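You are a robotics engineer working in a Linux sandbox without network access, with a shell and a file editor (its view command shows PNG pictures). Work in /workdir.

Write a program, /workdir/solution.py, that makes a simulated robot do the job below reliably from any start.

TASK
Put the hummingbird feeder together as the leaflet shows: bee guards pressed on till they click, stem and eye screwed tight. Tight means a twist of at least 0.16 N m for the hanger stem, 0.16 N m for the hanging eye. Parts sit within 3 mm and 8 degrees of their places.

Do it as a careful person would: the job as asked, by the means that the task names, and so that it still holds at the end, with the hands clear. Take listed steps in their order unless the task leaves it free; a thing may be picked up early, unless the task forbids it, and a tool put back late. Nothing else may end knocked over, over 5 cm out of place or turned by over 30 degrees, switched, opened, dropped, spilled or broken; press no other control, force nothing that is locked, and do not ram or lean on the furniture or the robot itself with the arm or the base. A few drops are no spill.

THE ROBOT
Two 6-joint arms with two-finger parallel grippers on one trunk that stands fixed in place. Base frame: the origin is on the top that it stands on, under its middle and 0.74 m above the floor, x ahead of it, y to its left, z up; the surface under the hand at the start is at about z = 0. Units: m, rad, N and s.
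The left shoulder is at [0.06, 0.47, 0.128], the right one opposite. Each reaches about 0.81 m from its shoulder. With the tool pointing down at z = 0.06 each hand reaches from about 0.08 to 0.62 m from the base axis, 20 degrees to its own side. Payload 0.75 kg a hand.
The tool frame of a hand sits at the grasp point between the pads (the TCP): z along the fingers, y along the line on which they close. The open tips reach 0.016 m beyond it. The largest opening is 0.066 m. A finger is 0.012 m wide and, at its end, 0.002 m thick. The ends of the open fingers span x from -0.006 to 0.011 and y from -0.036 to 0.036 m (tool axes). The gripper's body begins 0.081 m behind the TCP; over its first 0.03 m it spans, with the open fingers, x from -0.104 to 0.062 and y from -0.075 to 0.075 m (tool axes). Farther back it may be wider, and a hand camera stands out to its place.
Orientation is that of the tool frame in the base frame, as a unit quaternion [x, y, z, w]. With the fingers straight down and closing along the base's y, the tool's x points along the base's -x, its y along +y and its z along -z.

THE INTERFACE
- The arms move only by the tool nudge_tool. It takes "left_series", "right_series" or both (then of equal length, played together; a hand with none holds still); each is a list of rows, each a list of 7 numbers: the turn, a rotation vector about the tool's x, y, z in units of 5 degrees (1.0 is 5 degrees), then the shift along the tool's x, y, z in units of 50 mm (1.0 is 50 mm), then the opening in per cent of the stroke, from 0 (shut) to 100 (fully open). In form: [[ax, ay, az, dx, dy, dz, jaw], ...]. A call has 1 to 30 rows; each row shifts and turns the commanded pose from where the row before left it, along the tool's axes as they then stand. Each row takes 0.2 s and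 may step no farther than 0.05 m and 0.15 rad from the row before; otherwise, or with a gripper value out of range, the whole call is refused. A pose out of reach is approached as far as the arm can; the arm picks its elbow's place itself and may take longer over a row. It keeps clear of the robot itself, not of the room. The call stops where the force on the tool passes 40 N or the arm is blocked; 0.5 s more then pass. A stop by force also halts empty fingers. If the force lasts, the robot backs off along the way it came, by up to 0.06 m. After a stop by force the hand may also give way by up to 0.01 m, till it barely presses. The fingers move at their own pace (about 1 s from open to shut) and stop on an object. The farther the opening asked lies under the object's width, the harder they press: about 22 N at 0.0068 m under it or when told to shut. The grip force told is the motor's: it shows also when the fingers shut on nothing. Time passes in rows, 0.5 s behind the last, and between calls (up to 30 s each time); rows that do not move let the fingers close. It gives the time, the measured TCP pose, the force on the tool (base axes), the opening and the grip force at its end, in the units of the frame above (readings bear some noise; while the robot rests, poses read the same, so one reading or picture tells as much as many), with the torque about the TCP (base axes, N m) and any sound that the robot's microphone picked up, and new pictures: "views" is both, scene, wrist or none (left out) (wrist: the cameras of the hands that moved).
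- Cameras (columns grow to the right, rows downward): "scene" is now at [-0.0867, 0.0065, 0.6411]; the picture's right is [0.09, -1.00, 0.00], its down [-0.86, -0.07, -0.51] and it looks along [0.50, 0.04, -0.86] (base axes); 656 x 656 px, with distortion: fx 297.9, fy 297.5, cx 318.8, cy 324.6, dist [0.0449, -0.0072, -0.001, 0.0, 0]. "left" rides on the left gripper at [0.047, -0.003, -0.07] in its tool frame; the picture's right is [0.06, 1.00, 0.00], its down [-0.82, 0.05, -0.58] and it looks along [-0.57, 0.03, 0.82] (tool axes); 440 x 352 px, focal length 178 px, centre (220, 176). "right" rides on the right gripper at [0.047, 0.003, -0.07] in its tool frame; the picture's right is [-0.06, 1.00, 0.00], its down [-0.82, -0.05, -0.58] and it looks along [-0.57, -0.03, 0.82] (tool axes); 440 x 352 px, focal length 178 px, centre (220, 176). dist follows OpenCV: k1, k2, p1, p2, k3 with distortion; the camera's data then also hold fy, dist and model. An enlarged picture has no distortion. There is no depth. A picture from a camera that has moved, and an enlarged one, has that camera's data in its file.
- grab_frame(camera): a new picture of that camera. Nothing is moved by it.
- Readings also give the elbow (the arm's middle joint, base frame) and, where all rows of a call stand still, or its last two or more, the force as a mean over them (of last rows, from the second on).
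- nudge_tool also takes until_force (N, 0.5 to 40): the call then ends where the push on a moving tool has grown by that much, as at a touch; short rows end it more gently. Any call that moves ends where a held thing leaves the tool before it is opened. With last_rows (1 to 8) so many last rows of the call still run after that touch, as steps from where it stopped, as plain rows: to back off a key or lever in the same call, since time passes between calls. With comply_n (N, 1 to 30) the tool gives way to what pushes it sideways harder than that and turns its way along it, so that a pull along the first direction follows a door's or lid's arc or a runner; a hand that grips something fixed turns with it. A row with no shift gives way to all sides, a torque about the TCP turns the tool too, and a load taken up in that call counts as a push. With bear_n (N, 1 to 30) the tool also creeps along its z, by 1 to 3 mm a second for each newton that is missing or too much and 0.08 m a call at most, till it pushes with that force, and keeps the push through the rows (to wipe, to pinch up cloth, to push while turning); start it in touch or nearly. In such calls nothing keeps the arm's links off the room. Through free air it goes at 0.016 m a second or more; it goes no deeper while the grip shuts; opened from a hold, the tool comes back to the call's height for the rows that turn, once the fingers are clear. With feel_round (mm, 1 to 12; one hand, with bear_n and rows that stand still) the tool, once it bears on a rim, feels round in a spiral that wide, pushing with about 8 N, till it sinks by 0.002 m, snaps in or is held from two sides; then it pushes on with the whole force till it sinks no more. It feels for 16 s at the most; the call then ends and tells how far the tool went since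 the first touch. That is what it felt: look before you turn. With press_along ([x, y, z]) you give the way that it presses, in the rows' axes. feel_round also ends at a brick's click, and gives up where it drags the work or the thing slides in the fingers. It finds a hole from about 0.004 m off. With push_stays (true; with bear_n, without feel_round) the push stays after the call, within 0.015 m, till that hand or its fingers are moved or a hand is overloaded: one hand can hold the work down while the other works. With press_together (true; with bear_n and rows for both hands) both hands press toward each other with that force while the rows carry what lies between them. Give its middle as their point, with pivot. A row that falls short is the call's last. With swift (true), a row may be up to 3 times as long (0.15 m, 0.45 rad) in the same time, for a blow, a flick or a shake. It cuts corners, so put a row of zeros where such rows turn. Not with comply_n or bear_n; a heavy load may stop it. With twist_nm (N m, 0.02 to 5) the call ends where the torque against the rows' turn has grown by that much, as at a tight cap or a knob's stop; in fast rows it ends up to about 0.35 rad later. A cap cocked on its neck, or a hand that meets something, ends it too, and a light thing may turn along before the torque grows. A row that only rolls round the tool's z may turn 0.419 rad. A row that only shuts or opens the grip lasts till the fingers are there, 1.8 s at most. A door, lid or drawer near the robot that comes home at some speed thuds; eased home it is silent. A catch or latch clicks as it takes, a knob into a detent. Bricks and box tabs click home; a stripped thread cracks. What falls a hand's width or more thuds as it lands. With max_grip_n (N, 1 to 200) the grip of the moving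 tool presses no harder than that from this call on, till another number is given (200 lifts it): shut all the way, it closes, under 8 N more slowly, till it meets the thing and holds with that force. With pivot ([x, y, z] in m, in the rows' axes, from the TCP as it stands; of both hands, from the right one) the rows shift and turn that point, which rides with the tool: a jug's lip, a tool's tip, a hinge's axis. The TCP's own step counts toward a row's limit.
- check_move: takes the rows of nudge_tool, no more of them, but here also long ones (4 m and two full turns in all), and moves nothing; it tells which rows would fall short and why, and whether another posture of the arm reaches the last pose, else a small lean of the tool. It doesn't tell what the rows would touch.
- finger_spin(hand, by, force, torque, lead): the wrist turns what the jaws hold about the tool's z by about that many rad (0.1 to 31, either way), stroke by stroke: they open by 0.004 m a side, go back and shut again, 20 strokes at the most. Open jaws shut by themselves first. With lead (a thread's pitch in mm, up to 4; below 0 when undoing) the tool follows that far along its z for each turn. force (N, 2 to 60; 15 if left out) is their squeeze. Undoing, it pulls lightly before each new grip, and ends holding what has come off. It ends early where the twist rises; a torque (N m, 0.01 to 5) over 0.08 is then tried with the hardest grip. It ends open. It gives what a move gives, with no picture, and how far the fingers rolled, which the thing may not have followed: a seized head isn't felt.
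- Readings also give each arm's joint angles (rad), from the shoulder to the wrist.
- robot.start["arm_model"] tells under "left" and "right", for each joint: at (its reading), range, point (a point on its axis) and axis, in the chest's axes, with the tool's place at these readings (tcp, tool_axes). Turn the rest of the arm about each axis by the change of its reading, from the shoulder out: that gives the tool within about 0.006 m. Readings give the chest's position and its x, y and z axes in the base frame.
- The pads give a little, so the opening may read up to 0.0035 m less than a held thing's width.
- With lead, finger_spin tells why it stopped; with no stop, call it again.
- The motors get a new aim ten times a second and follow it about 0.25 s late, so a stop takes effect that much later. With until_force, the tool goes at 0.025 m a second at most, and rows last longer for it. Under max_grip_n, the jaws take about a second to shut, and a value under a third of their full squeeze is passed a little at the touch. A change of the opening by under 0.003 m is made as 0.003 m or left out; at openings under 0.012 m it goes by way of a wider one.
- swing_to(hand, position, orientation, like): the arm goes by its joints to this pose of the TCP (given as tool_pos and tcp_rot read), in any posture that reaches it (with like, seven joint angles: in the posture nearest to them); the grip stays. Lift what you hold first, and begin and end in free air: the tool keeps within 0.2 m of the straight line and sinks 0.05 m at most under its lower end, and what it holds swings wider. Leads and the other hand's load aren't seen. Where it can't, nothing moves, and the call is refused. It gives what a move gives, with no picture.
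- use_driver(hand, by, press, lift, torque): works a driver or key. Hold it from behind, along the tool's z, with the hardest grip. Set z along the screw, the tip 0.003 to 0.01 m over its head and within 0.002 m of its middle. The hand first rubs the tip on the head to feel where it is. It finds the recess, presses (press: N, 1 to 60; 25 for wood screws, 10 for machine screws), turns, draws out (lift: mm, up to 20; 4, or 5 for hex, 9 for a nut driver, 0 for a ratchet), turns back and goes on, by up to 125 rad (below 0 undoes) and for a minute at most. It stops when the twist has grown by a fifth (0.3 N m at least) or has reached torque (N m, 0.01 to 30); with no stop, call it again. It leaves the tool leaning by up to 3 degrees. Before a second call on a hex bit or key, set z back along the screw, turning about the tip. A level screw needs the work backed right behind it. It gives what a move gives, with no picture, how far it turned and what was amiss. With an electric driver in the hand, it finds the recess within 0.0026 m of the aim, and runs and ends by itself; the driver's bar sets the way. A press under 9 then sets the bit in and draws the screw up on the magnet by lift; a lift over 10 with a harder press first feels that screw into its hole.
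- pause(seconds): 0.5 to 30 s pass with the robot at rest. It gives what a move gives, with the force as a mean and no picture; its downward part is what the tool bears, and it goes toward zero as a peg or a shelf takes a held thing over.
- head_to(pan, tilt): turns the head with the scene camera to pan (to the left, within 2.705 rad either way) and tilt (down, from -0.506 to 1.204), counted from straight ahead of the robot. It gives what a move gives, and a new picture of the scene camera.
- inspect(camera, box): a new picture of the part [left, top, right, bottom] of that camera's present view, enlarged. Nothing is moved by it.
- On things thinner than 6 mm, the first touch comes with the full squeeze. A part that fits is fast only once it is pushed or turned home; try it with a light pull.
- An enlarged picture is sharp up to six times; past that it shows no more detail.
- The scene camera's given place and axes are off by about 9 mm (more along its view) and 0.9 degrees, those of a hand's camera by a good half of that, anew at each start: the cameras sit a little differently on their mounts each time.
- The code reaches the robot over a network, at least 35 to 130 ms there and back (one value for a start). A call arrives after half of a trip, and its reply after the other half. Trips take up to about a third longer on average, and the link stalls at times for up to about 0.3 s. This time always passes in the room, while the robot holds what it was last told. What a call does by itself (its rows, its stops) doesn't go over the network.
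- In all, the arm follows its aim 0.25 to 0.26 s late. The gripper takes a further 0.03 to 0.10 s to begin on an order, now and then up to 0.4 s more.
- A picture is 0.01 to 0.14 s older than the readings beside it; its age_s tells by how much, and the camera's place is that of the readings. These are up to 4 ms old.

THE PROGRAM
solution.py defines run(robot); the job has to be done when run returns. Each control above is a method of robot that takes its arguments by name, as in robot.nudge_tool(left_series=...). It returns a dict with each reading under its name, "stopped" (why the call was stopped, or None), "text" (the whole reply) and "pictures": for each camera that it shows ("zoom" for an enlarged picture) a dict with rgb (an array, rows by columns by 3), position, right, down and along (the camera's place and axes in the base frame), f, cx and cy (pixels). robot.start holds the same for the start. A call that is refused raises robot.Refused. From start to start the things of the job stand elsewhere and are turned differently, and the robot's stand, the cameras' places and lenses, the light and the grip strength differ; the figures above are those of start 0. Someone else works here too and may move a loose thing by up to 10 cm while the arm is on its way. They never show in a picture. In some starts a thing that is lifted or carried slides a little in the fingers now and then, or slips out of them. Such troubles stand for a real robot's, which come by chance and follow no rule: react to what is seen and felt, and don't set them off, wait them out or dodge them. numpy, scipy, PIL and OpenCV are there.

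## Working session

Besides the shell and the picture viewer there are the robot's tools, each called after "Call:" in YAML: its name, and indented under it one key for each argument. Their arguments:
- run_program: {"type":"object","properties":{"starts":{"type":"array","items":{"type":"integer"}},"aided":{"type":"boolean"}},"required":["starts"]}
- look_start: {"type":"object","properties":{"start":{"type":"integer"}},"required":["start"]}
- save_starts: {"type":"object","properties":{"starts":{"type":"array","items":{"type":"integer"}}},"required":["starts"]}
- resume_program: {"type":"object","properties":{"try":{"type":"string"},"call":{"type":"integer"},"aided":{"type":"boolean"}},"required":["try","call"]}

Start 0 reads:
time: 0.0
left_tool_pos: [0.3205, 0.1494, 0.2138]
left_tcp_rot: [0.003, 1.0, 0.009, -0.007]
left_contact_force: [0.0, -0.6, -0.8]
left_ft_torque: [-0.02, -0.03, 0.01]
left_width: 0.0661
left_grip_force: 0.0
left_joint angles: [0.888, 0.199, 0.0, 1.363, 0.0, 1.604, 0.883]
left_elbow: [0.134, 0.379, 0.41]
right_tool_pos: [0.3247, -0.1366, 0.2427]
right_tcp_rot: [-0.003, 1.0, -0.009, -0.007]
right_contact_force: [0.1, -0.6, -0.3]
right_ft_torque: [0.01, -0.02, -0.02]
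right_width: 0.0661
right_grip_force: 0.0
right_joint angles: [0.901, 0.253, 0.0, 1.187, 0.0, 1.723, 0.894]
right_elbow: [0.1421, -0.3659, 0.404]
chest position: [-0.0001, -0.0, 0.128]
chest axes: [[1.0, -0.0002, 0.0], [0.0002, 1.0, 0.0], [0.0, 0.0, 1.0]]
head pan, tilt: [0.087, 1.04]
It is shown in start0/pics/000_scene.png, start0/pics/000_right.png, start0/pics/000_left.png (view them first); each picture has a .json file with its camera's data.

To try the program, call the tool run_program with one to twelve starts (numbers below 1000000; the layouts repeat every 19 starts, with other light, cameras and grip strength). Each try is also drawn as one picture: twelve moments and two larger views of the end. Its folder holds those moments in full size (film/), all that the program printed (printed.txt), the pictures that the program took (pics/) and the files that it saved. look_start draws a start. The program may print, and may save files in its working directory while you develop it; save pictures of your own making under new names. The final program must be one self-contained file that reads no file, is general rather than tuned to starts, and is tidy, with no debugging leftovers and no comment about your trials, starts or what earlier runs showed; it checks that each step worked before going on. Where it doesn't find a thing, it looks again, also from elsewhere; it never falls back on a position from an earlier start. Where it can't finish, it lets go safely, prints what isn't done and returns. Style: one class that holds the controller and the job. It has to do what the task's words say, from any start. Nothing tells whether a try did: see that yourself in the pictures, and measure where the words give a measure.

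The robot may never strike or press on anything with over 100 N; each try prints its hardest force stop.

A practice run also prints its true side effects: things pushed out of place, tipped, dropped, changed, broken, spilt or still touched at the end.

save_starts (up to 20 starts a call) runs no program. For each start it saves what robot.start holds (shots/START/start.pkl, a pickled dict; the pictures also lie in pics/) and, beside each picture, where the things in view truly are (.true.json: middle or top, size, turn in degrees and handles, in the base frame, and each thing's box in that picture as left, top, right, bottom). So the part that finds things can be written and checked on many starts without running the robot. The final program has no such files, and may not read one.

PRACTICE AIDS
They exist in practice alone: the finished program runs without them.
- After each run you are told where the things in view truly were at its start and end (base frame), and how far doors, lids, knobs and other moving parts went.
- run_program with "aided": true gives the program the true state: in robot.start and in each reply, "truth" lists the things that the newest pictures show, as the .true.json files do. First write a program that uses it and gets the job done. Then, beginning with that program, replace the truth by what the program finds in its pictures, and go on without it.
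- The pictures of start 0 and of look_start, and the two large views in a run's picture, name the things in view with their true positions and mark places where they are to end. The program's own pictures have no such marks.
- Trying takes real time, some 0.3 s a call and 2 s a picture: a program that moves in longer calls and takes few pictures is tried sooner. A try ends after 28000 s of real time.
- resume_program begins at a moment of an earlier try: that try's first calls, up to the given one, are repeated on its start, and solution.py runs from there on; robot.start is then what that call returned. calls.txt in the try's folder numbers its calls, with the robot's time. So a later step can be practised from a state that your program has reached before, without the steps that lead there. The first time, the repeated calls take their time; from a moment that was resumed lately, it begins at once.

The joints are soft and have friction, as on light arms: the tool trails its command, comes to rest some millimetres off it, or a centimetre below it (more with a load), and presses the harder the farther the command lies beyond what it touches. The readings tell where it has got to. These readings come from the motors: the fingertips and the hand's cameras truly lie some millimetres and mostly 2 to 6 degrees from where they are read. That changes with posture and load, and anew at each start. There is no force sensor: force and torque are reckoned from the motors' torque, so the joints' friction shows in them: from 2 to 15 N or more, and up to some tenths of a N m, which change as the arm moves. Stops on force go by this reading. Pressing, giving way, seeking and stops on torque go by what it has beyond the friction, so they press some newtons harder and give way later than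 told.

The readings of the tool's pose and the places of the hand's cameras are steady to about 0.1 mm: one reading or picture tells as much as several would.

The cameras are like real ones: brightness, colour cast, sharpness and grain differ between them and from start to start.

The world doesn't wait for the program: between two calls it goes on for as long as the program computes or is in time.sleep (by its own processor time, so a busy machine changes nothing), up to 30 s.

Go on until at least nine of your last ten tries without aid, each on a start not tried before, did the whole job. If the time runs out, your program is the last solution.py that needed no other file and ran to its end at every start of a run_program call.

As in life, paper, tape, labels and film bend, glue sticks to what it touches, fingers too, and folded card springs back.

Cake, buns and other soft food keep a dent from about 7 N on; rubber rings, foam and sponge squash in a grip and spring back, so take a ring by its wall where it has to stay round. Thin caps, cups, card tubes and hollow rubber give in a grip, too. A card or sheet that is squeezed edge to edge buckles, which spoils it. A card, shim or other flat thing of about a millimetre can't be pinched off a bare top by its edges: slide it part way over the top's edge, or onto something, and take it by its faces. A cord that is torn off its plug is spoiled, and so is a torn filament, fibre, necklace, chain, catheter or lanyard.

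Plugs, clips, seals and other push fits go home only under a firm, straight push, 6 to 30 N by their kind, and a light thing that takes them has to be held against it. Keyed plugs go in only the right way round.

```bash
cd /workdir; ls -laR . | head -60; cat start0/pics/*.json; nproc; free -g; python3 -c "import numpy, scipy, cv2, PIL; print(numpy.__version__, scipy.__version__, cv2.__version__, PIL.__version__)"; python3 --version; pip list 2>/dev/null
```

```text
.:
total 16
drwxr-xr-x  4 agent agent 4096 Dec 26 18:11 .
drwxr-xr-x 22 root  root  4096 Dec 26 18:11 ..
drwxr-xr-x  2 agent agent 4096 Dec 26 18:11 pics
drwxr-xr-x  3 agent agent 4096 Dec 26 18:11 start0

./pics:
total 8
drwxr-xr-x 2 agent agent 4096 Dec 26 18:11 .
drwxr-xr-x 4 agent agent 4096 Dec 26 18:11 ..

./start0:
total 12
drwxr-xr-x 3 agent agent 4096 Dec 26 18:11 .
drwxr-xr-x 4 agent agent 4096 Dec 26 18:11 ..
drwxr-xr-x 2 agent agent 4096 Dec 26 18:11 pics

./start0/pics:
total 1192
drwxr-xr-x 2 agent agent   4096 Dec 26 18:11 .
drwxr-xr-x 3 agent agent   4096 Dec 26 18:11 ..
-rw-r--r-- 1 agent agent    198 Jan  1  1970 000_left.json
-rw-r--r-- 1 agent agent 265820 Jan  1  1970 000_left.png
-rw-r--r-- 1 agent agent    200 Jan  1  1970 000_right.json
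-rw-r--r-- 1 agent agent 233032 Jan  1  1970 000_right.png
-rw-r--r-- 1 agent agent    272 Jan  1  1970 000_scene.json
-rw-r--r-- 1 agent agent 697072 Jan  1  1970 000_scene.png
{"position": [0.2741, 0.1458, 0.2842], "right": [-0.0548, 0.9984, 0.0177], "down": [0.8248, 0.0353, 0.5643], "along": [0.5627, 0.0455, -0.8254], "f": 178.0, "cx": 220.0, "cy": 176.0, "age_s": 0.116}{"position": [0.2779, -0.1325, 0.3137], "right": [0.0536, 0.9984, -0.019], "down": [0.8247, -0.0335, 0.5646], "along": [0.5631, -0.0459, -0.8252], "f": 178.0, "cx": 220.0, "cy": 176.0, "age_s": 0.106}{"position": [-0.0867, 0.0065, 0.6411], "right": [0.0868, -0.9962, 0.0], "down": [-0.859, -0.0748, -0.5065], "along": [0.5046, 0.044, -0.8622], "f": 297.9, "cx": 318.8, "cy": 324.6, "fy": 297.5, "dist": [0.0449, -0.0072, -0.001, 0.0, 0], "model": "radial", "age_s": 0.126}2
               total        used        free      shared  buff/cache   available
Mem:               3           0           3           0           0           3
Swap:              0           0           0
2.3.5 1.16.1 4.12.0 12.3.0
Python 3.13.15
```

View /workdir/start0/pics/000_scene.png

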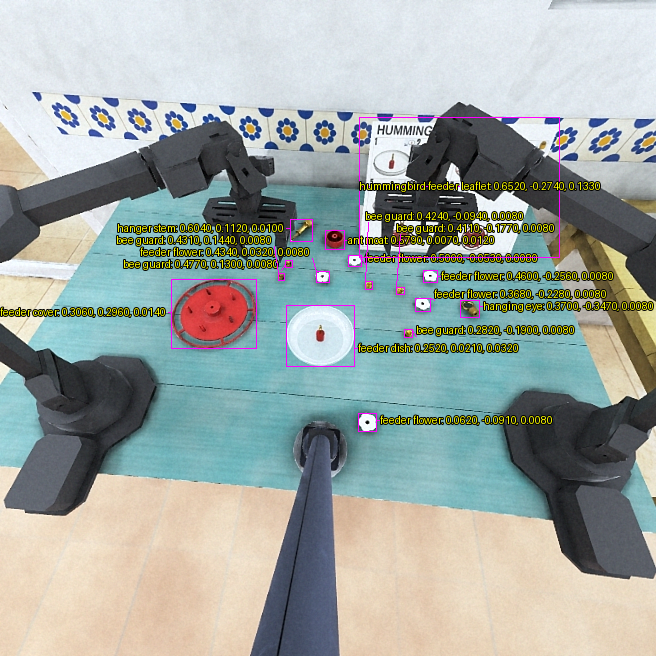

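View /workdir/start0/pics/000_right.png

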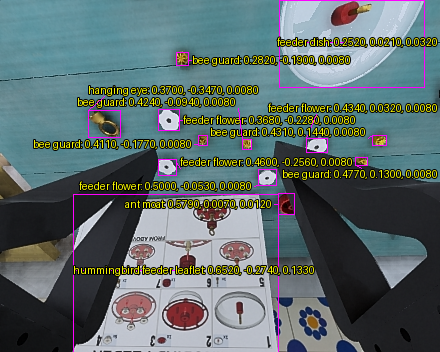

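View /workdir/start0/pics/000_left.png

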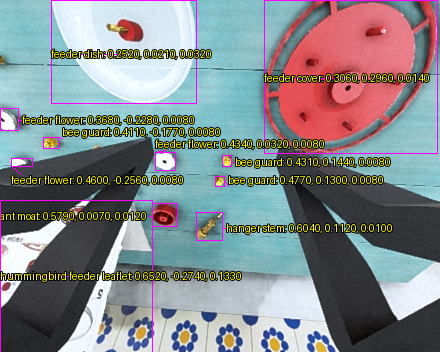

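Call:
save_starts:
  starts: [0,1,2,3,4,5,6,7,8,9,10,11,12,13,14,15,16,17,18]

```text
shots/0: start.pkl, pics/000_scene.true.json, pics/000_right.true.json, pics/000_left.true.json
shots/1: start.pkl, pics/000_scene.true.json, pics/000_right.true.json, pics/000_left.true.json
shots/2: start.pkl, pics/000_scene.true.json, pics/000_right.true.json, pics/000_left.true.json
shots/3: start.pkl, pics/000_scene.true.json, pics/000_right.true.json, pics/000_left.true.json
shots/4: start.pkl, pics/000_scene.true.json, pics/000_right.true.json, pics/000_left.true.json
shots/5: start.pkl, pics/000_scene.true.json, pics/000_right.true.json, pics/000_left.true.json
shots/6: start.pkl, pics/000_scene.true.json, pics/000_right.true.json, pics/000_left.true.json
shots/7: start.pkl, pics/000_scene.true.json, pics/000_right.true.json, pics/000_left.true.json
shots/8: start.pkl, pics/000_scene.true.json, pics/000_right.true.json, pics/000_left.true.json
shots/9: start.pkl, pics/000_scene.true.json, pics/000_right.true.json, pics/000_left.true.json
shots/10: start.pkl, pics/000_scene.true.json, pics/000_right.true.json, pics/000_left.true.json
shots/11: start.pkl, pics/000_scene.true.json, pics/000_right.true.json, pics/000_left.true.json
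shots/12: start.pkl, pics/000_scene.true.json, pics/000_right.true.json, pics/000_left.true.json
shots/13: start.pkl, pics/000_scene.true.json, pics/000_right.true.json, pics/000_left.true.json
shots/14: start.pkl, pics/000_scene.true.json, pics/000_right.true.json, pics/000_left.true.json
shots/15: start.pkl, pics/000_scene.true.json, pics/000_right.true.json, pics/000_left.true.json
shots/16: start.pkl, pics/000_scene.true.json, pics/000_right.true.json, pics/000_left.true.json
shots/17: start.pkl, pics/000_scene.true.json, pics/000_right.true.json, pics/000_left.true.json
shots/18: start.pkl, pics/000_scene.true.json, pics/000_right.true.json, pics/000_left.true.json
```

```bash
cd /workdir; ls shots/0 shots/0/pics; cat shots/0/pics/000_scene.true.json; python3 -c "
import pickle
d=pickle.load(open('shots/0/start.pkl','rb'))
for k,v in d.items():
    if k=='pictures':
        for c,p in v.items(): print(c,{a:(b if a!='rgb' else b.shape) for a,b in p.items()})
    else: print(k,repr(v))
"
```

```text
shots/0:
pics
start.pkl

shots/0/pics:
000_left.json
000_left.png
000_left.true.json
000_right.json
000_right.png
000_right.true.json
000_scene.json
000_scene.png
000_scene.true.json
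{"time_s": 0.0, "things": [{"name": "feeder dish", "centre": [0.252, 0.021, 0.032], "size": [0.158, 0.154, 0.064], "yaw": -129.0, "tilt": 0, "foot_top_z": [0.0, 0.064], "box": [286, 305, 354, 366]}, {"name": "feeder cover", "centre": [0.306, 0.296, 0.014], "size": [0.209, 0.209, 0.029], "yaw": -171.0, "tilt": 0, "foot_top_z": [-0.001, 0.028], "box": [171, 279, 256, 348]}, {"name": "feeder flower", "centre": [0.46, -0.256, 0.008], "size": [0.035, 0.033, 0.015], "yaw": 16.0, "tilt": 0, "foot_top_z": [0.0, 0.015], "box": [423, 270, 437, 282]}, {"name": "feeder flower", "centre": [0.5, -0.053, 0.008], "size": [0.035, 0.033, 0.015], "yaw": -91.0, "tilt": 0, "foot_top_z": [0.0, 0.015], "box": [348, 255, 361, 266]}, {"name": "feeder flower", "centre": [0.062, -0.091, 0.008], "size": [0.035, 0.033, 0.015], "yaw": -105.0, "tilt": 0, "foot_top_z": [0.0, 0.015], "box": [358, 413, 376, 431]}, {"name": "feeder flower", "centre": [0.368, -0.228, 0.008], "size": [0.035, 0.033, 0.015], "yaw": 55.0, "tilt": 0, "foot_top_z": [0.0, 0.015], "box": [415, 298, 430, 311]}, {"name": "feeder flower", "centre": [0.434, 0.032, 0.008], "size": [0.035, 0.033, 0.015], "yaw": -47.0, "tilt": 0, "foot_top_z": [0.0, 0.015], "box": [316, 271, 329, 282]}, {"name": "ant moat", "centre": [0.579, 0.007, 0.012], "size": [0.052, 0.052, 0.024], "yaw": -152.0, "tilt": 0, "foot_top_z": [0.0, 0.024], "box": [325, 230, 344, 249]}, {"name": "bee guard", "centre": [0.411, -0.177, 0.008], "size": [0.016, 0.016, 0.016], "yaw": -137.0, "tilt": 0, "foot_top_z": [0.0, 0.016], "box": [396, 287, 404, 294]}, {"name": "bee guard", "centre": [0.477, 0.13, 0.008], "size": [0.016, 0.016, 0.016], "yaw": -136.0, "tilt": 0, "foot_top_z": [0.0, 0.016], "box": [285, 260, 292, 267]}, {"name": "bee guard", "centre": [0.431, 0.144, 0.008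], "size": [0.016, 0.016, 0.016], "yaw": 34.0, "tilt": 0, "foot_top_z": [0.0, 0.016], "box": [278, 273, 284, 280]}, {"name": "bee guard", "centre": [0.282, -0.19, 0.008], "size": [0.016, 0.016, 0.016], "yaw": -135.0, "tilt": 0, "foot_top_z": [0.0, 0.016], "box": [404, 329, 412, 337]}, {"name": "bee guard", "centre": [0.424, -0.094, 0.008], "size": [0.016, 0.016, 0.016], "yaw": 68.0, "tilt": 0, "foot_top_z": [0.0, 0.016], "box": [365, 281, 372, 289]}, {"name": "hanger stem", "centre": [0.604, 0.112, 0.01], "size": [0.026, 0.026, 0.088], "yaw": 145.0, "tilt": 96, "foot_top_z": [-0.008, 0.028], "box": [290, 219, 312, 241]}, {"name": "hanging eye", "centre": [0.37, -0.347, 0.008], "size": [0.037, 0.022, 0.05], "yaw": 109.0, "tilt": 104, "foot_top_z": [-0.009, 0.025], "box": [460, 300, 479, 317]}, {"name": "hummingbird feeder leaflet", "centre": [0.652, -0.274, 0.133], "size": [0.42, 0.193, 0.265], "yaw": -89.0, "tilt": 0, "foot_top_z": [0.0, 0.265], "box": [359, 117, 559, 257]}]}stopped None
text 'time: 0.0\nleft_tool_pos: [0.3205, 0.1494, 0.2138]\nleft_tcp_rot: [0.003, 1.0, 0.009, -0.007]\nleft_contact_force: [0.0, -0.6, -0.8]\nleft_ft_torque: [-0.02, -0.03, 0.01]\nleft_width: 0.0661\nleft_grip_force: 0.0\nleft_joint angles: [0.888, 0.199, 0.0, 1.363, 0.0, 1.604, 0.883]\nleft_elbow: [0.134, 0.379, 0.41]\nright_tool_pos: [0.3247, -0.1366, 0.2427]\nright_tcp_rot: [-0.003, 1.0, -0.009, -0.007]\nright_contact_force: [0.1, -0.6, -0.3]\nright_ft_torque: [0.01, -0.02, -0.02]\nright_width: 0.0661\nright_grip_force: 0.0\nright_joint angles: [0.901, 0.253, 0.0, 1.187, 0.0, 1.723, 0.894]\nright_elbow: [0.1421, -0.3659, 0.404]\nchest position: [-0.0001, -0.0, 0.128]\nchest axes: [[1.0, -0.0002, 0.0], [0.0002, 1.0, 0.0], [0.0, 0.0, 1.0]]\nhead pan, tilt: [0.087, 1.04]'
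time 0.0
left_tool_pos [0.3205, 0.1494, 0.2138]
left_tcp_rot [0.003, 1.0, 0.009, -0.007]
left_contact_force [0.0, -0.6, -0.8]
left_ft_torque [-0.02, -0.03, 0.01]
left_width 0.0661
left_grip_force 0.0
left_joint angles [0.888, 0.199, 0.0, 1.363, 0.0, 1.604, 0.883]
left_elbow [0.134, 0.379, 0.41]
right_tool_pos [0.3247, -0.1366, 0.2427]
right_tcp_rot [-0.003, 1.0, -0.009, -0.007]
right_contact_force [0.1, -0.6, -0.3]
right_ft_torque [0.01, -0.02, -0.02]
right_width 0.0661
right_grip_force 0.0
right_joint angles [0.901, 0.253, 0.0, 1.187, 0.0, 1.723, 0.894]
right_elbow [0.1421, -0.3659, 0.404]
chest position [-0.0001, -0.0, 0.128]
chest axes [[1.0, -0.0002, 0.0], [0.0002, 1.0, 0.0], [0.0, 0.0, 1.0]]
head pan, tilt [0.087, 1.04]
scene {'position': array([-0.0867,  0.0065,  0.6411]), 'right': array([ 0.0868, -0.9962,  0.    ]), 'down': array([-0.859 , -0.0748, -0.5065]), 'along': array([ 0.5046,  0.044 , -0.8622]), 'f': 297.9, 'cx': 318.8, 'cy': 324.6, 'fy': 297.5, 'dist': array([ 0.0449, -0.0072, -0.001 ,  0.    ,  0.    ]), 'model': 'radial', 'age_s': 0.126, 'rgb': (656, 656, 3)}
right {'position': array([ 0.2779, -0.1325,  0.3137]), 'right': array([ 0.0536,  0.9984, -0.019 ]), 'down': array([ 0.8247, -0.0335,  0.5646]), 'along': array([ 0.5631, -0.0459, -0.8252]), 'f': 178.0, 'cx': 220.0, 'cy': 176.0, 'age_s': 0.106, 'rgb': (352, 440, 3)}
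left {'position': array([0.2741, 0.1458, 0.2842]), 'right': array([-0.0548,  0.9984,  0.0177]), 'down': array([0.8248, 0.0353, 0.5643]), 'along': array([ 0.5627,  0.0455, -0.8254]), 'f': 178.0, 'cx': 220.0, 'cy': 176.0, 'age_s': 0.116, 'rgb': (352, 440, 3)}
arm_model {'left': {'at': [0.88855, 0.19827, 0.0, 1.3624, -0.00035, 1.60326, 0.88279], 'range': [[-3.05433, 3.05433], [-1.81514, 1.22173], [0.0, 0.0], [0.03491, 3.10669], [-3.05433, 3.05433], [-1.8326, 2.19911], [-3.05433, 3.05433]], 'point': [[0.06, 0.47, -0.048], [0.06, 0.47, 0.0], [0.06, 0.47, 0.0], [0.1341, 0.3788, 0.2824], [0.2602, 0.2236, 0.2844], [0.3232, 0.146, 0.2855], [0.3218, 0.1478, 0.1807]], 'axis': [[0.0, 0.0, -1.0], [0.7762, 0.6305, 0.0], [0.0, 0.0, 0.0], [0.7762, 0.6305, 0.0], [-0.6305, 0.7762, -0.0101], [0.7762, 0.6305, 0.0003], [0.0139, -0.0176, 0.9997]], 'slides': [False, False, False, False, False, False, False], 'tcp': [0.3205, 0.1495, 0.0858], 'tool_axes': [[-0.9999, 0.005, 0.0132], [0.0052, 0.9998, 0.0175], [-0.0131, 0.0176, -0.9998]]}, 'right': {'at': [0.90007, 0.25307, 0.0, 1.18752, 0.0, 1.72316, 0.89343], 'range': [[-3.05433, 3.05433], [-1.81514, 1.22173], [0.0, 0.0], [0.03491, 3.10669], [-3.05433, 3.05433], [-1.8326, 2.19911], [-3.05433, 3.05433]], 'point': [[0.06, -0.47, -0.048], [0.06, -0.47, 0.0], [0.06, -0.47, 0.0], [0.1425, -0.366, 0.2756], [0.2658, -0.2107, 0.3015], [0.3274, -0.133, 0.3145], [0.326, -0.1348, 0.2098]], 'axis': [[0.0, 0.0, 1.0], [-0.7833, 0.6216, 0.0], [0.0, 0.0, 0.0], [-0.7833, 0.6216, 0.0], [0.6163, 0.7767, 0.1298], [-0.7833, 0.6216, -0.0001], [-0.0138, -0.0175, -0.9998]], 'slides': [False, False, False, False, False, False, False], 'tcp': [0.3247, -0.1365, 0.1148], 'tool_axes': [[-0.9999, -0.0057, 0.0131], [-0.0059, 0.9998, -0.0174], [-0.013, -0.0175, -0.9998]]}}
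```

```bash
cd /workdir; mkdir -p v; python3 -c "
from PIL import Image
for g,(a,b) in enumerate([(0,6),(6,12),(12,19)]):
    ims=[Image.open(f'shots/{i}/pics/000_scene.png') for i in range(a,b)]
    W=Image.new('RGB',(656*3,520*((len(ims)+2)//3)))
    for k,im in enumerate(ims): W.paste(im.crop((0,40,656,560)),(656*(k%3),520*(k//3)))
    W.save(f'v/scenes{g}.png')
"
```

```text
(no output)
```

View /workdir/v/scenes0.png

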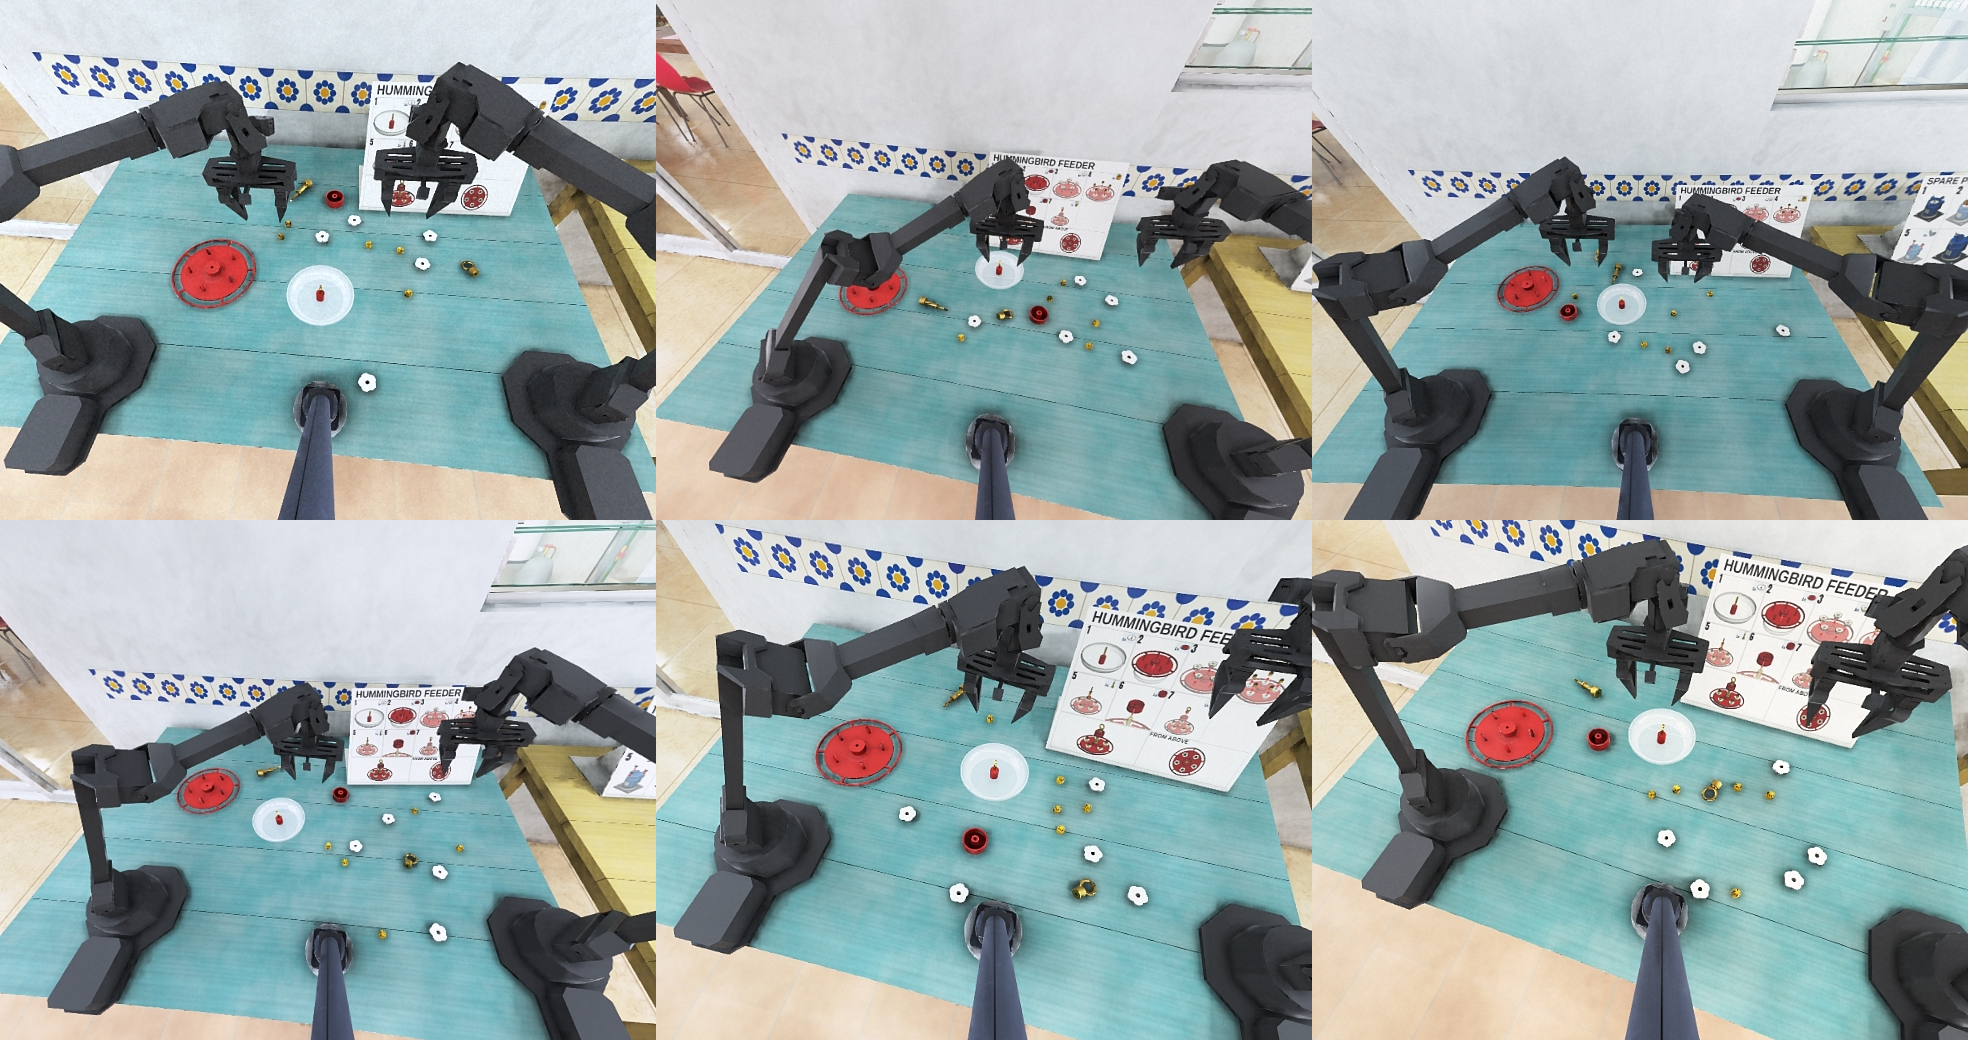

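View /workdir/v/scenes1.png

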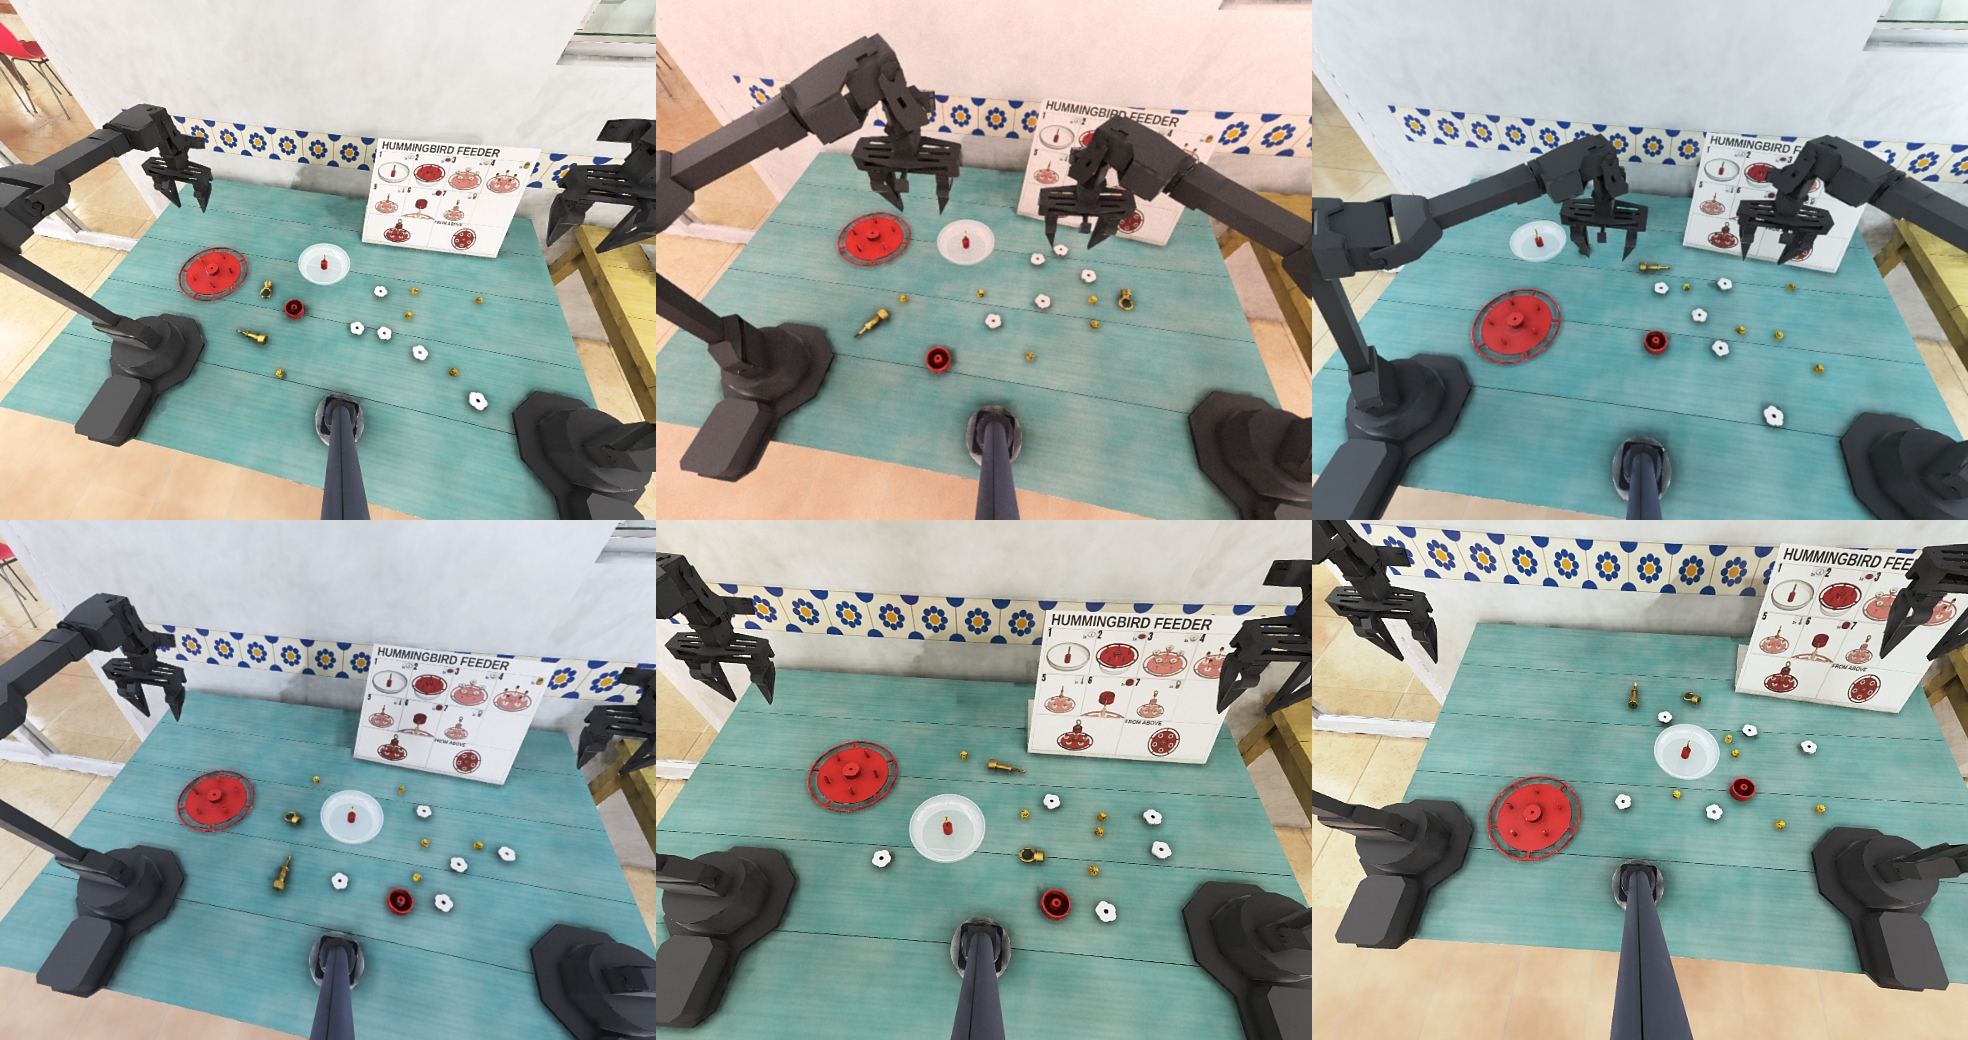

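View /workdir/v/scenes2.png

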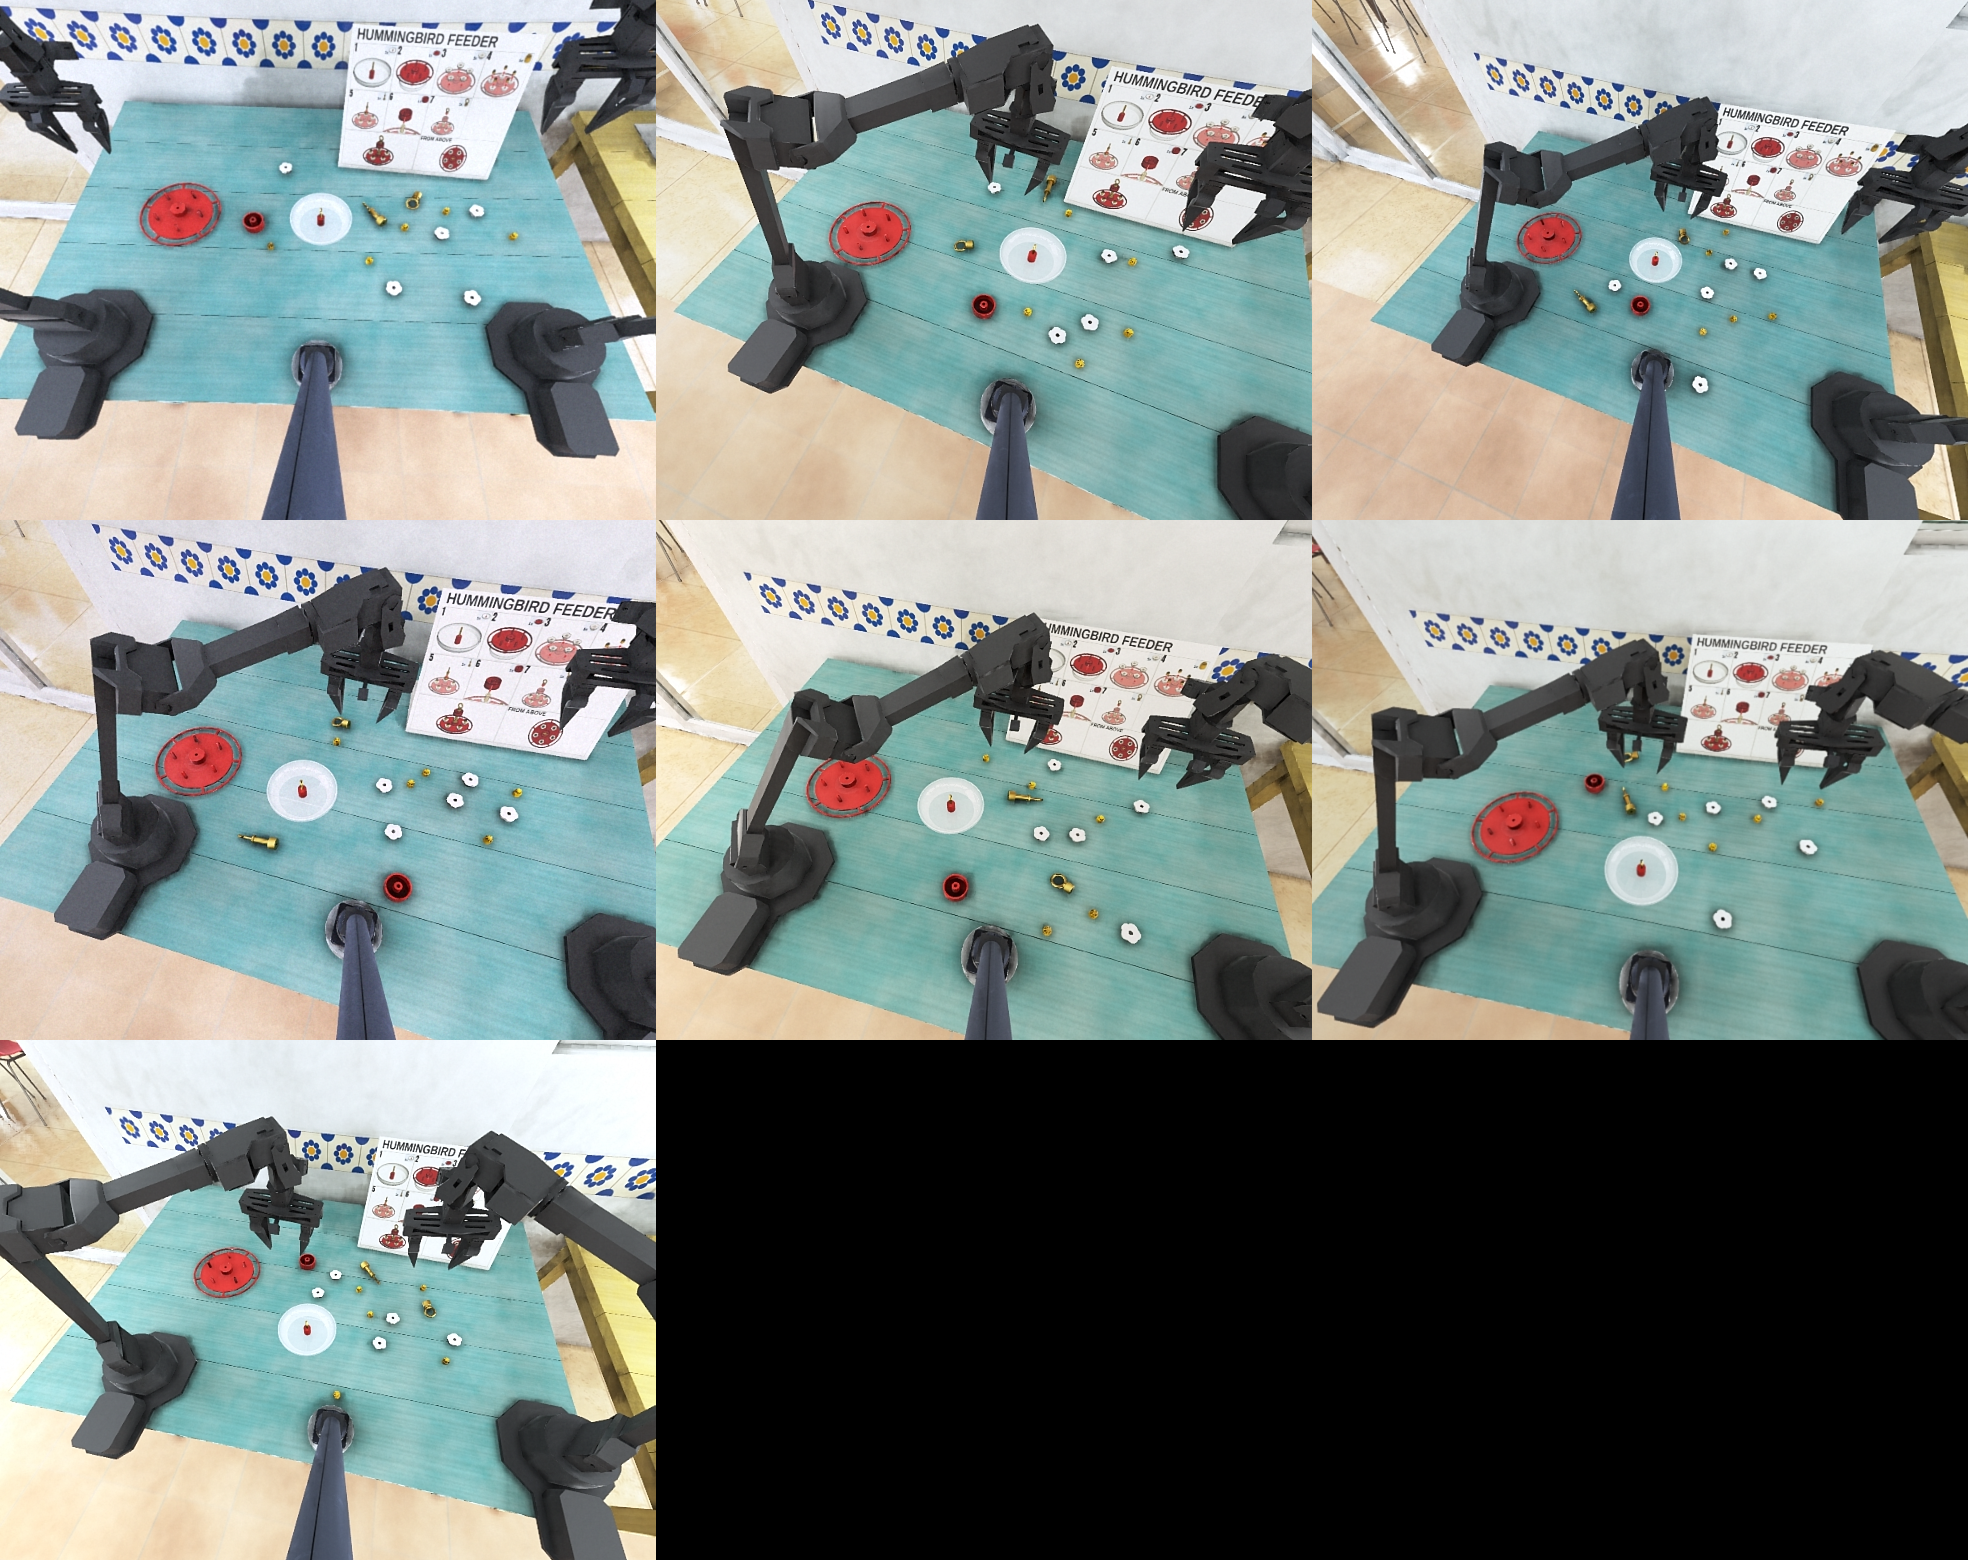

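```bash
cd /workdir; python3 -c "
import json,pickle
for i in range(19):
    T={}
    d=json.load(open(f'shots/{i}/pics/000_scene.true.json'))['things']
    s=pickle.load(open(f'shots/{i}/start.pkl','rb'))
    print('==',i,len(d),'cam',s['pictures']['scene']['position'],s['pictures']['scene']['f'],s['head pan, tilt'],'L',s['left_tool_pos'],'R',s['right_tool_pos'],s['arm_model']['left']['point'][0],s['arm_model']['right']['point'][0], s['chest position'])
    by={}
    for t in d: by.setdefault(t['name'],[]).append(t)
    print('  '+'; '.join(n.split()[-1]+' '+' '.join('(%.0f,%.0f)'%(t['centre'][0]*1000,t['centre'][1]*1000)+(' y%d t%d'%(t['yaw'],t['tilt']) if t['tilt'] else '') for t in ts) for n,ts in by.items()))
"
cat > solution.py <<'EOF'
import numpy as np
from PIL import Image
def run(robot):
    s = robot.start
    print(s.keys())
    for t in s['truth']:
        print(t)
    for t in s['truth']:
        if 'box' not in t: continue
    import json
    p = s['pictures']['scene']
    def px(P):
        d = np.array(P) - p['position']
        return p['cx'] + p['f']*d@p['right']/(d@p['along']), p['cy'] + p['f']*d@p['down']/(d@p['along'])
    seen=set()
    for t in s['truth']:
        if t['name'] in seen: continue
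        seen.add(t['name'])
        u,v = px(t['centre'])
        r = 55 if ('cover' in t['name'] or 'dish' in t['name']) else 30
        if 'leaflet' in t['name']:
            for du in (-45,45):
                for dv in (-35,35):
                    robot.inspect(camera='scene', box=[int(u+du-60),int(v+dv-50),int(u+du+60),int(v+dv+50)])
        else:
            z = robot.inspect(camera='scene', box=[int(u-r),int(v-r),int(u+r),int(v+r)])
            print(t['name'], {k:(v if k!='rgb' else v.shape) for k,v in z['pictures']['zoom'].items()}, z['text'])
EOF
```

```text
== 0 16 cam [-0.0867  0.0065  0.6411] 297.9 [0.087, 1.04] L [0.3205, 0.1494, 0.2138] R [0.3247, -0.1366, 0.2427] [0.06, 0.47, -0.048] [0.06, -0.47, -0.048] [-0.0001, -0.0, 0.128]
  dish (252,21); cover (306,296); flower (460,-256) (500,-53) (62,-91) (368,-228) (434,32); moat (579,7); guard (411,-177) (477,130) (431,144) (282,-190) (424,-94); stem (604,112) y145 t96; eye (370,-347) y109 t104; leaflet (652,-274)
== 1 16 cam [-0.0773  0.0148  0.6528] 252.8 [0.176, 0.892] L [0.3518, 0.0283, 0.2156] R [0.4015, -0.3223, 0.2147] [0.06, 0.47, -0.048] [0.06, -0.47, -0.048] [0.0001, -0.0001, 0.128]
  dish (484,37); cover (356,422); flower (282,-170) (427,-309) (283,84) (251,-324) (491,-223); moat (338,-96); guard (406,-129) (268,-231) (230,112) (478,-173) (343,-257); stem (318,213) y-101 t96; eye (324,-1) y37 t104; leaflet (704,-90)
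== 2 16 cam [-0.0747  0.0025  0.6546] 242.5 [0.03, 0.871] L [0.3301, 0.1275, 0.2674] R [0.3321, -0.114, 0.2121] [0.06, 0.47, -0.048] [0.06, -0.47, -0.048] [-0.0, 0.0, 0.1281]
  dish (380,50); cover (456,381); flower (527,1) (265,67) (182,-126) (301,-432) (238,-179); moat (349,219); guard (247,-22) (418,212) (231,-91) (440,-248) (357,-117); stem (519,80) y169 t96; eye (614,152) y-79 t104; leaflet (622,-330)
== 3 16 cam [-0.0789  0.0063  0.6494] 244.1 [0.079, 0.932] L [0.3434, 0.0804, 0.212] R [0.331, -0.2556, 0.2697] [0.06, 0.47, -0.048] [0.06, -0.47, -0.048] [0.0, 0.0001, 0.128]
  dish (332,174); cover (447,443); flower (368,-161) (469,-318) (61,-246) (208,-280) (264,-60); moat (454,-10); guard (216,-31) (410,-249) (262,18) (288,-354) (46,-121); stem (550,254) y-55 t96; eye (238,-210) y59 t104; leaflet (623,-234)
== 4 16 cam [-0.0905  0.0172  0.6392] 316.7 [0.241, 1.065] L [0.3436, 0.0775, 0.2113] R [0.352, -0.2828, 0.2842] [0.06, 0.47, -0.048] [0.06, -0.47, -0.048] [-0.0, 0.0001, 0.128]
  dish (342,68); cover (335,406); flower (192,230) (197,-169) (53,77) (132,-256) (370,-168); moat (166,72); guard (516,115) (307,-153) (239,-101) (287,-88) (368,-87); stem (568,226) y150 t96; eye (122,-160) y43 t104; leaflet (538,-256)
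== 5 16 cam [-0.0961  0.0227  0.6358] 326.8 [0.34, 1.114] L [0.3271, 0.1316, 0.2132] R [0.3144, -0.1609, 0.2552] [0.06, 0.47, -0.048] [0.06, -0.47, -0.048] [-0.0, -0.0001, 0.1279]
  dish (388,108); cover (291,463); flower (209,-265) (399,-173) (69,-63) (145,-227) (147,26); moat (338,250); guard (86,-130) (319,-91) (269,37) (239,84) (322,-161); stem (489,343) y68 t96; eye (289,-37) y-110 t104; leaflet (616,-116)
== 6 15 cam [-0.0823  0.0172  0.6473] 261.8 [0.216, 0.958] L [0.3945, 0.4684, 0.2023] R [0.2853, -0.3065, 0.3448] [0.06, 0.47, -0.048] [0.06, -0.47, -0.048] [0.0001, 0.0001, 0.1279]
  dish (415,118); cover (326,448); flower (226,-82) (108,-294) (225,-11) (355,-62) (193,-171); moat (247,168); guard (163,-251) (297,-144) (383,-160) (71,156) (386,-334); stem (149,259) y160 t95; eye (293,264) y-86 t104
== 7 16 cam [-0.0841  0.0129  0.6444] 292.2 [0.168, 0.995] L [0.3007, 0.1874, 0.2995] R [0.3361, -0.1005, 0.2126] [0.06, 0.47, -0.048] [0.06, -0.47, -0.048] [-0.0001, 0.0001, 0.1281]
  dish (467,138); cover (457,406); flower (409,-195) (444,-63) (313,-82) (240,31) (485,-124); moat (128,136); guard (341,-203) (269,260) (273,-204) (315,72) (171,-61); stem (187,314) y144 t96; eye (352,-282) y-88 t104; leaflet (680,-215)
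== 8 16 cam [-0.078   0.0099  0.6509] 303.5 [0.119, 0.915] L [0.3348, 0.1114, 0.2126] R [0.3698, -0.1918, 0.214] [0.06, 0.47, -0.048] [0.06, -0.47, -0.048] [-0.0001, -0.0001, 0.1279]
  dish (532,357); cover (268,331); flower (342,-107) (413,-9) (259,-154) (126,-249) (450,-175); moat (255,-7); guard (316,-293) (243,-364) (467,-349) (430,-77) (317,-207); stem (487,13) y-80 t96; eye (537,225) y87 t104; leaflet (660,-283)
== 9 16 cam [-0.0819  0.0147  0.6471] 296.9 [0.185, 0.96] L [0.3949, 0.4685, 0.2289] R [0.3937, -0.4249, 0.2363] [0.06, 0.47, -0.048] [0.06, -0.47, -0.048] [-0.0001, -0.0001, 0.128]
  dish (332,14); cover (332,386); flower (253,-243) (302,-352) (157,-205) (389,-167) (161,17); moat (142,-116); guard (447,130) (299,-171) (206,-153) (456,-109) (316,-294); stem (160,147) y76 t95; eye (308,166) y150 t104; leaflet (637,-178)
== 10 16 cam [-0.0849  0.0059  0.6428] 331.9 [0.079, 1.016] L [0.3946, 0.4687, 0.202] R [0.3121, -0.3535, 0.3117] [0.06, 0.47, -0.048] [0.06, -0.47, -0.048] [0.0001, 0.0001, 0.128]
  dish (232,85); cover (366,328); flower (319,-137) (218,-351) (85,-225) (155,210) (295,-350); moat (91,-134); guard (284,-78) (290,-245) (441,71) (166,-214) (253,-235); stem (409,-36) y-19 t95; eye (187,-91) y170 t104; leaflet (559,-297)
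== 11 16 cam [-0.0936  0.0041  0.6348] 291.2 [0.063, 1.129] L [0.3946, 0.469, 0.2019] R [0.3112, -0.3622, 0.329] [0.06, 0.47, -0.048] [0.06, -0.47, -0.048] [0.0, -0.0, 0.128]
  dish (330,-100); cover (143,242); flower (177,-163) (370,-404) (411,-264) (441,-46) (188,44); moat (240,-232); guard (343,-225) (204,-404) (159,-309) (387,-211) (219,-79); stem (518,39) y-1 t96; eye (518,-118) y136 t104; leaflet (622,-460)
== 12 16 cam [-0.0928  0.0021  0.6353] 289.5 [0.031, 1.122] L [0.3949, 0.4717, 0.2023] R [0.3521, -0.3946, 0.3046] [0.06, 0.47, -0.048] [0.06, -0.47, -0.048] [-0.0, 0.0001, 0.1278]
  dish (372,2); cover (392,373); flower (186,-172) (343,-305) (167,-347) (554,107) (416,-405); moat (362,176); guard (342,-484) (262,-120) (295,126) (363,-216) (418,-330); stem (406,-135) y35 t96; eye (449,-248) y-120 t104; leaflet (651,-261)
== 13 16 cam [-0.093   0.0253  0.6391] 309.5 [0.36, 1.066] L [0.3301, 0.1251, 0.2424] R [0.3022, -0.185, 0.2844] [0.06, 0.47, -0.048] [0.06, -0.47, -0.048] [-0.0, 0.0001, 0.1279]
  dish (350,53); cover (281,466); flower (493,-275) (177,-54) (420,-119) (537,217) (231,-111); moat (184,116); guard (241,-193) (210,20) (138,-111) (525,2) (429,-176); stem (585,76) y-100 t95; eye (326,223) y-160 t104; leaflet (659,-186)
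== 14 16 cam [-0.0944  0.0236  0.6374] 242.8 [0.346, 1.089] L [0.3465, 0.0606, 0.2112] R [0.3616, -0.3002, 0.256] [0.06, 0.47, -0.048] [0.06, -0.47, -0.048] [-0.0, -0.0, 0.1281]
  dish (311,86); cover (292,440); flower (381,-131) (261,-85) (14,-118) (193,173) (375,-218); moat (158,82); guard (503,-99) (147,-99) (210,-169) (405,-63) (254,-267); stem (122,239) y143 t95; eye (436,27) y-62 t104; leaflet (645,-168)
== 15 16 cam [-0.0939  0.0202  0.637 ] 326.4 [0.297, 1.098] L [0.343, 0.0816, 0.212] R [0.3627, -0.2669, 0.2562] [0.06, 0.47, -0.048] [0.06, -0.47, -0.048] [-0.0001, -0.0001, 0.1278]
  dish (258,178); cover (285,453); flower (217,-38) (330,-155) (328,2) (395,-183) (327,-267); moat (102,-65); guard (392,-86) (257,-231) (427,141) (391,-287) (352,-56); stem (122,236) y170 t95; eye (490,147) y164 t104; leaflet (614,-224)
== 16 16 cam [-0.085   0.0197  0.645 ] 311.2 [0.257, 0.986] L [0.3491, 0.0444, 0.2122] R [0.345, -0.235, 0.2142] [0.06, 0.47, -0.048] [0.06, -0.47, -0.048] [-0.0001, -0.0001, 0.1279]
  dish (298,162); cover (307,436); flower (283,-60) (113,-255) (422,-287) (302,-142) (500,-66); moat (111,95); guard (421,-19) (133,-187) (480,118) (364,-193) (77,-101); stem (376,-9) y-79 t96; eye (180,-118) y150 t104; leaflet (654,-133)
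== 17 16 cam [-0.0798  0.0145  0.6495] 313.5 [0.18, 0.93] L [0.3444, 0.0728, 0.2122] R [0.354, -0.2198, 0.2143] [0.06, 0.47, -0.048] [0.06, -0.47, -0.048] [-0.0, -0.0001, 0.1278]
  dish (210,48); cover (282,372); flower (355,37) (456,-240) (139,-128) (413,-102) (340,-316); moat (440,213); guard (303,-105) (464,25) (404,-211) (483,-365) (376,-29); stem (403,116) y25 t96; eye (559,139) y-166 t104; leaflet (709,-199)
== 18 16 cam [-0.0873  0.0142  0.6415] 263.2 [0.194, 1.033] L [0.3147, 0.1621, 0.2461] R [0.321, -0.1451, 0.2496] [0.06, 0.47, -0.048] [0.06, -0.47, -0.048] [-0.0001, -0.0002, 0.128]
  dish (242,106); cover (410,404); flower (329,-121) (242,-91) (292,-285) (376,103) (455,62); moat (493,161); guard (86,-2) (333,-59) (460,-207) (228,-263) (417,-17); stem (484,-46) y-137 t96; eye (383,-222) y-65 t104; leaflet (683,-204)
```

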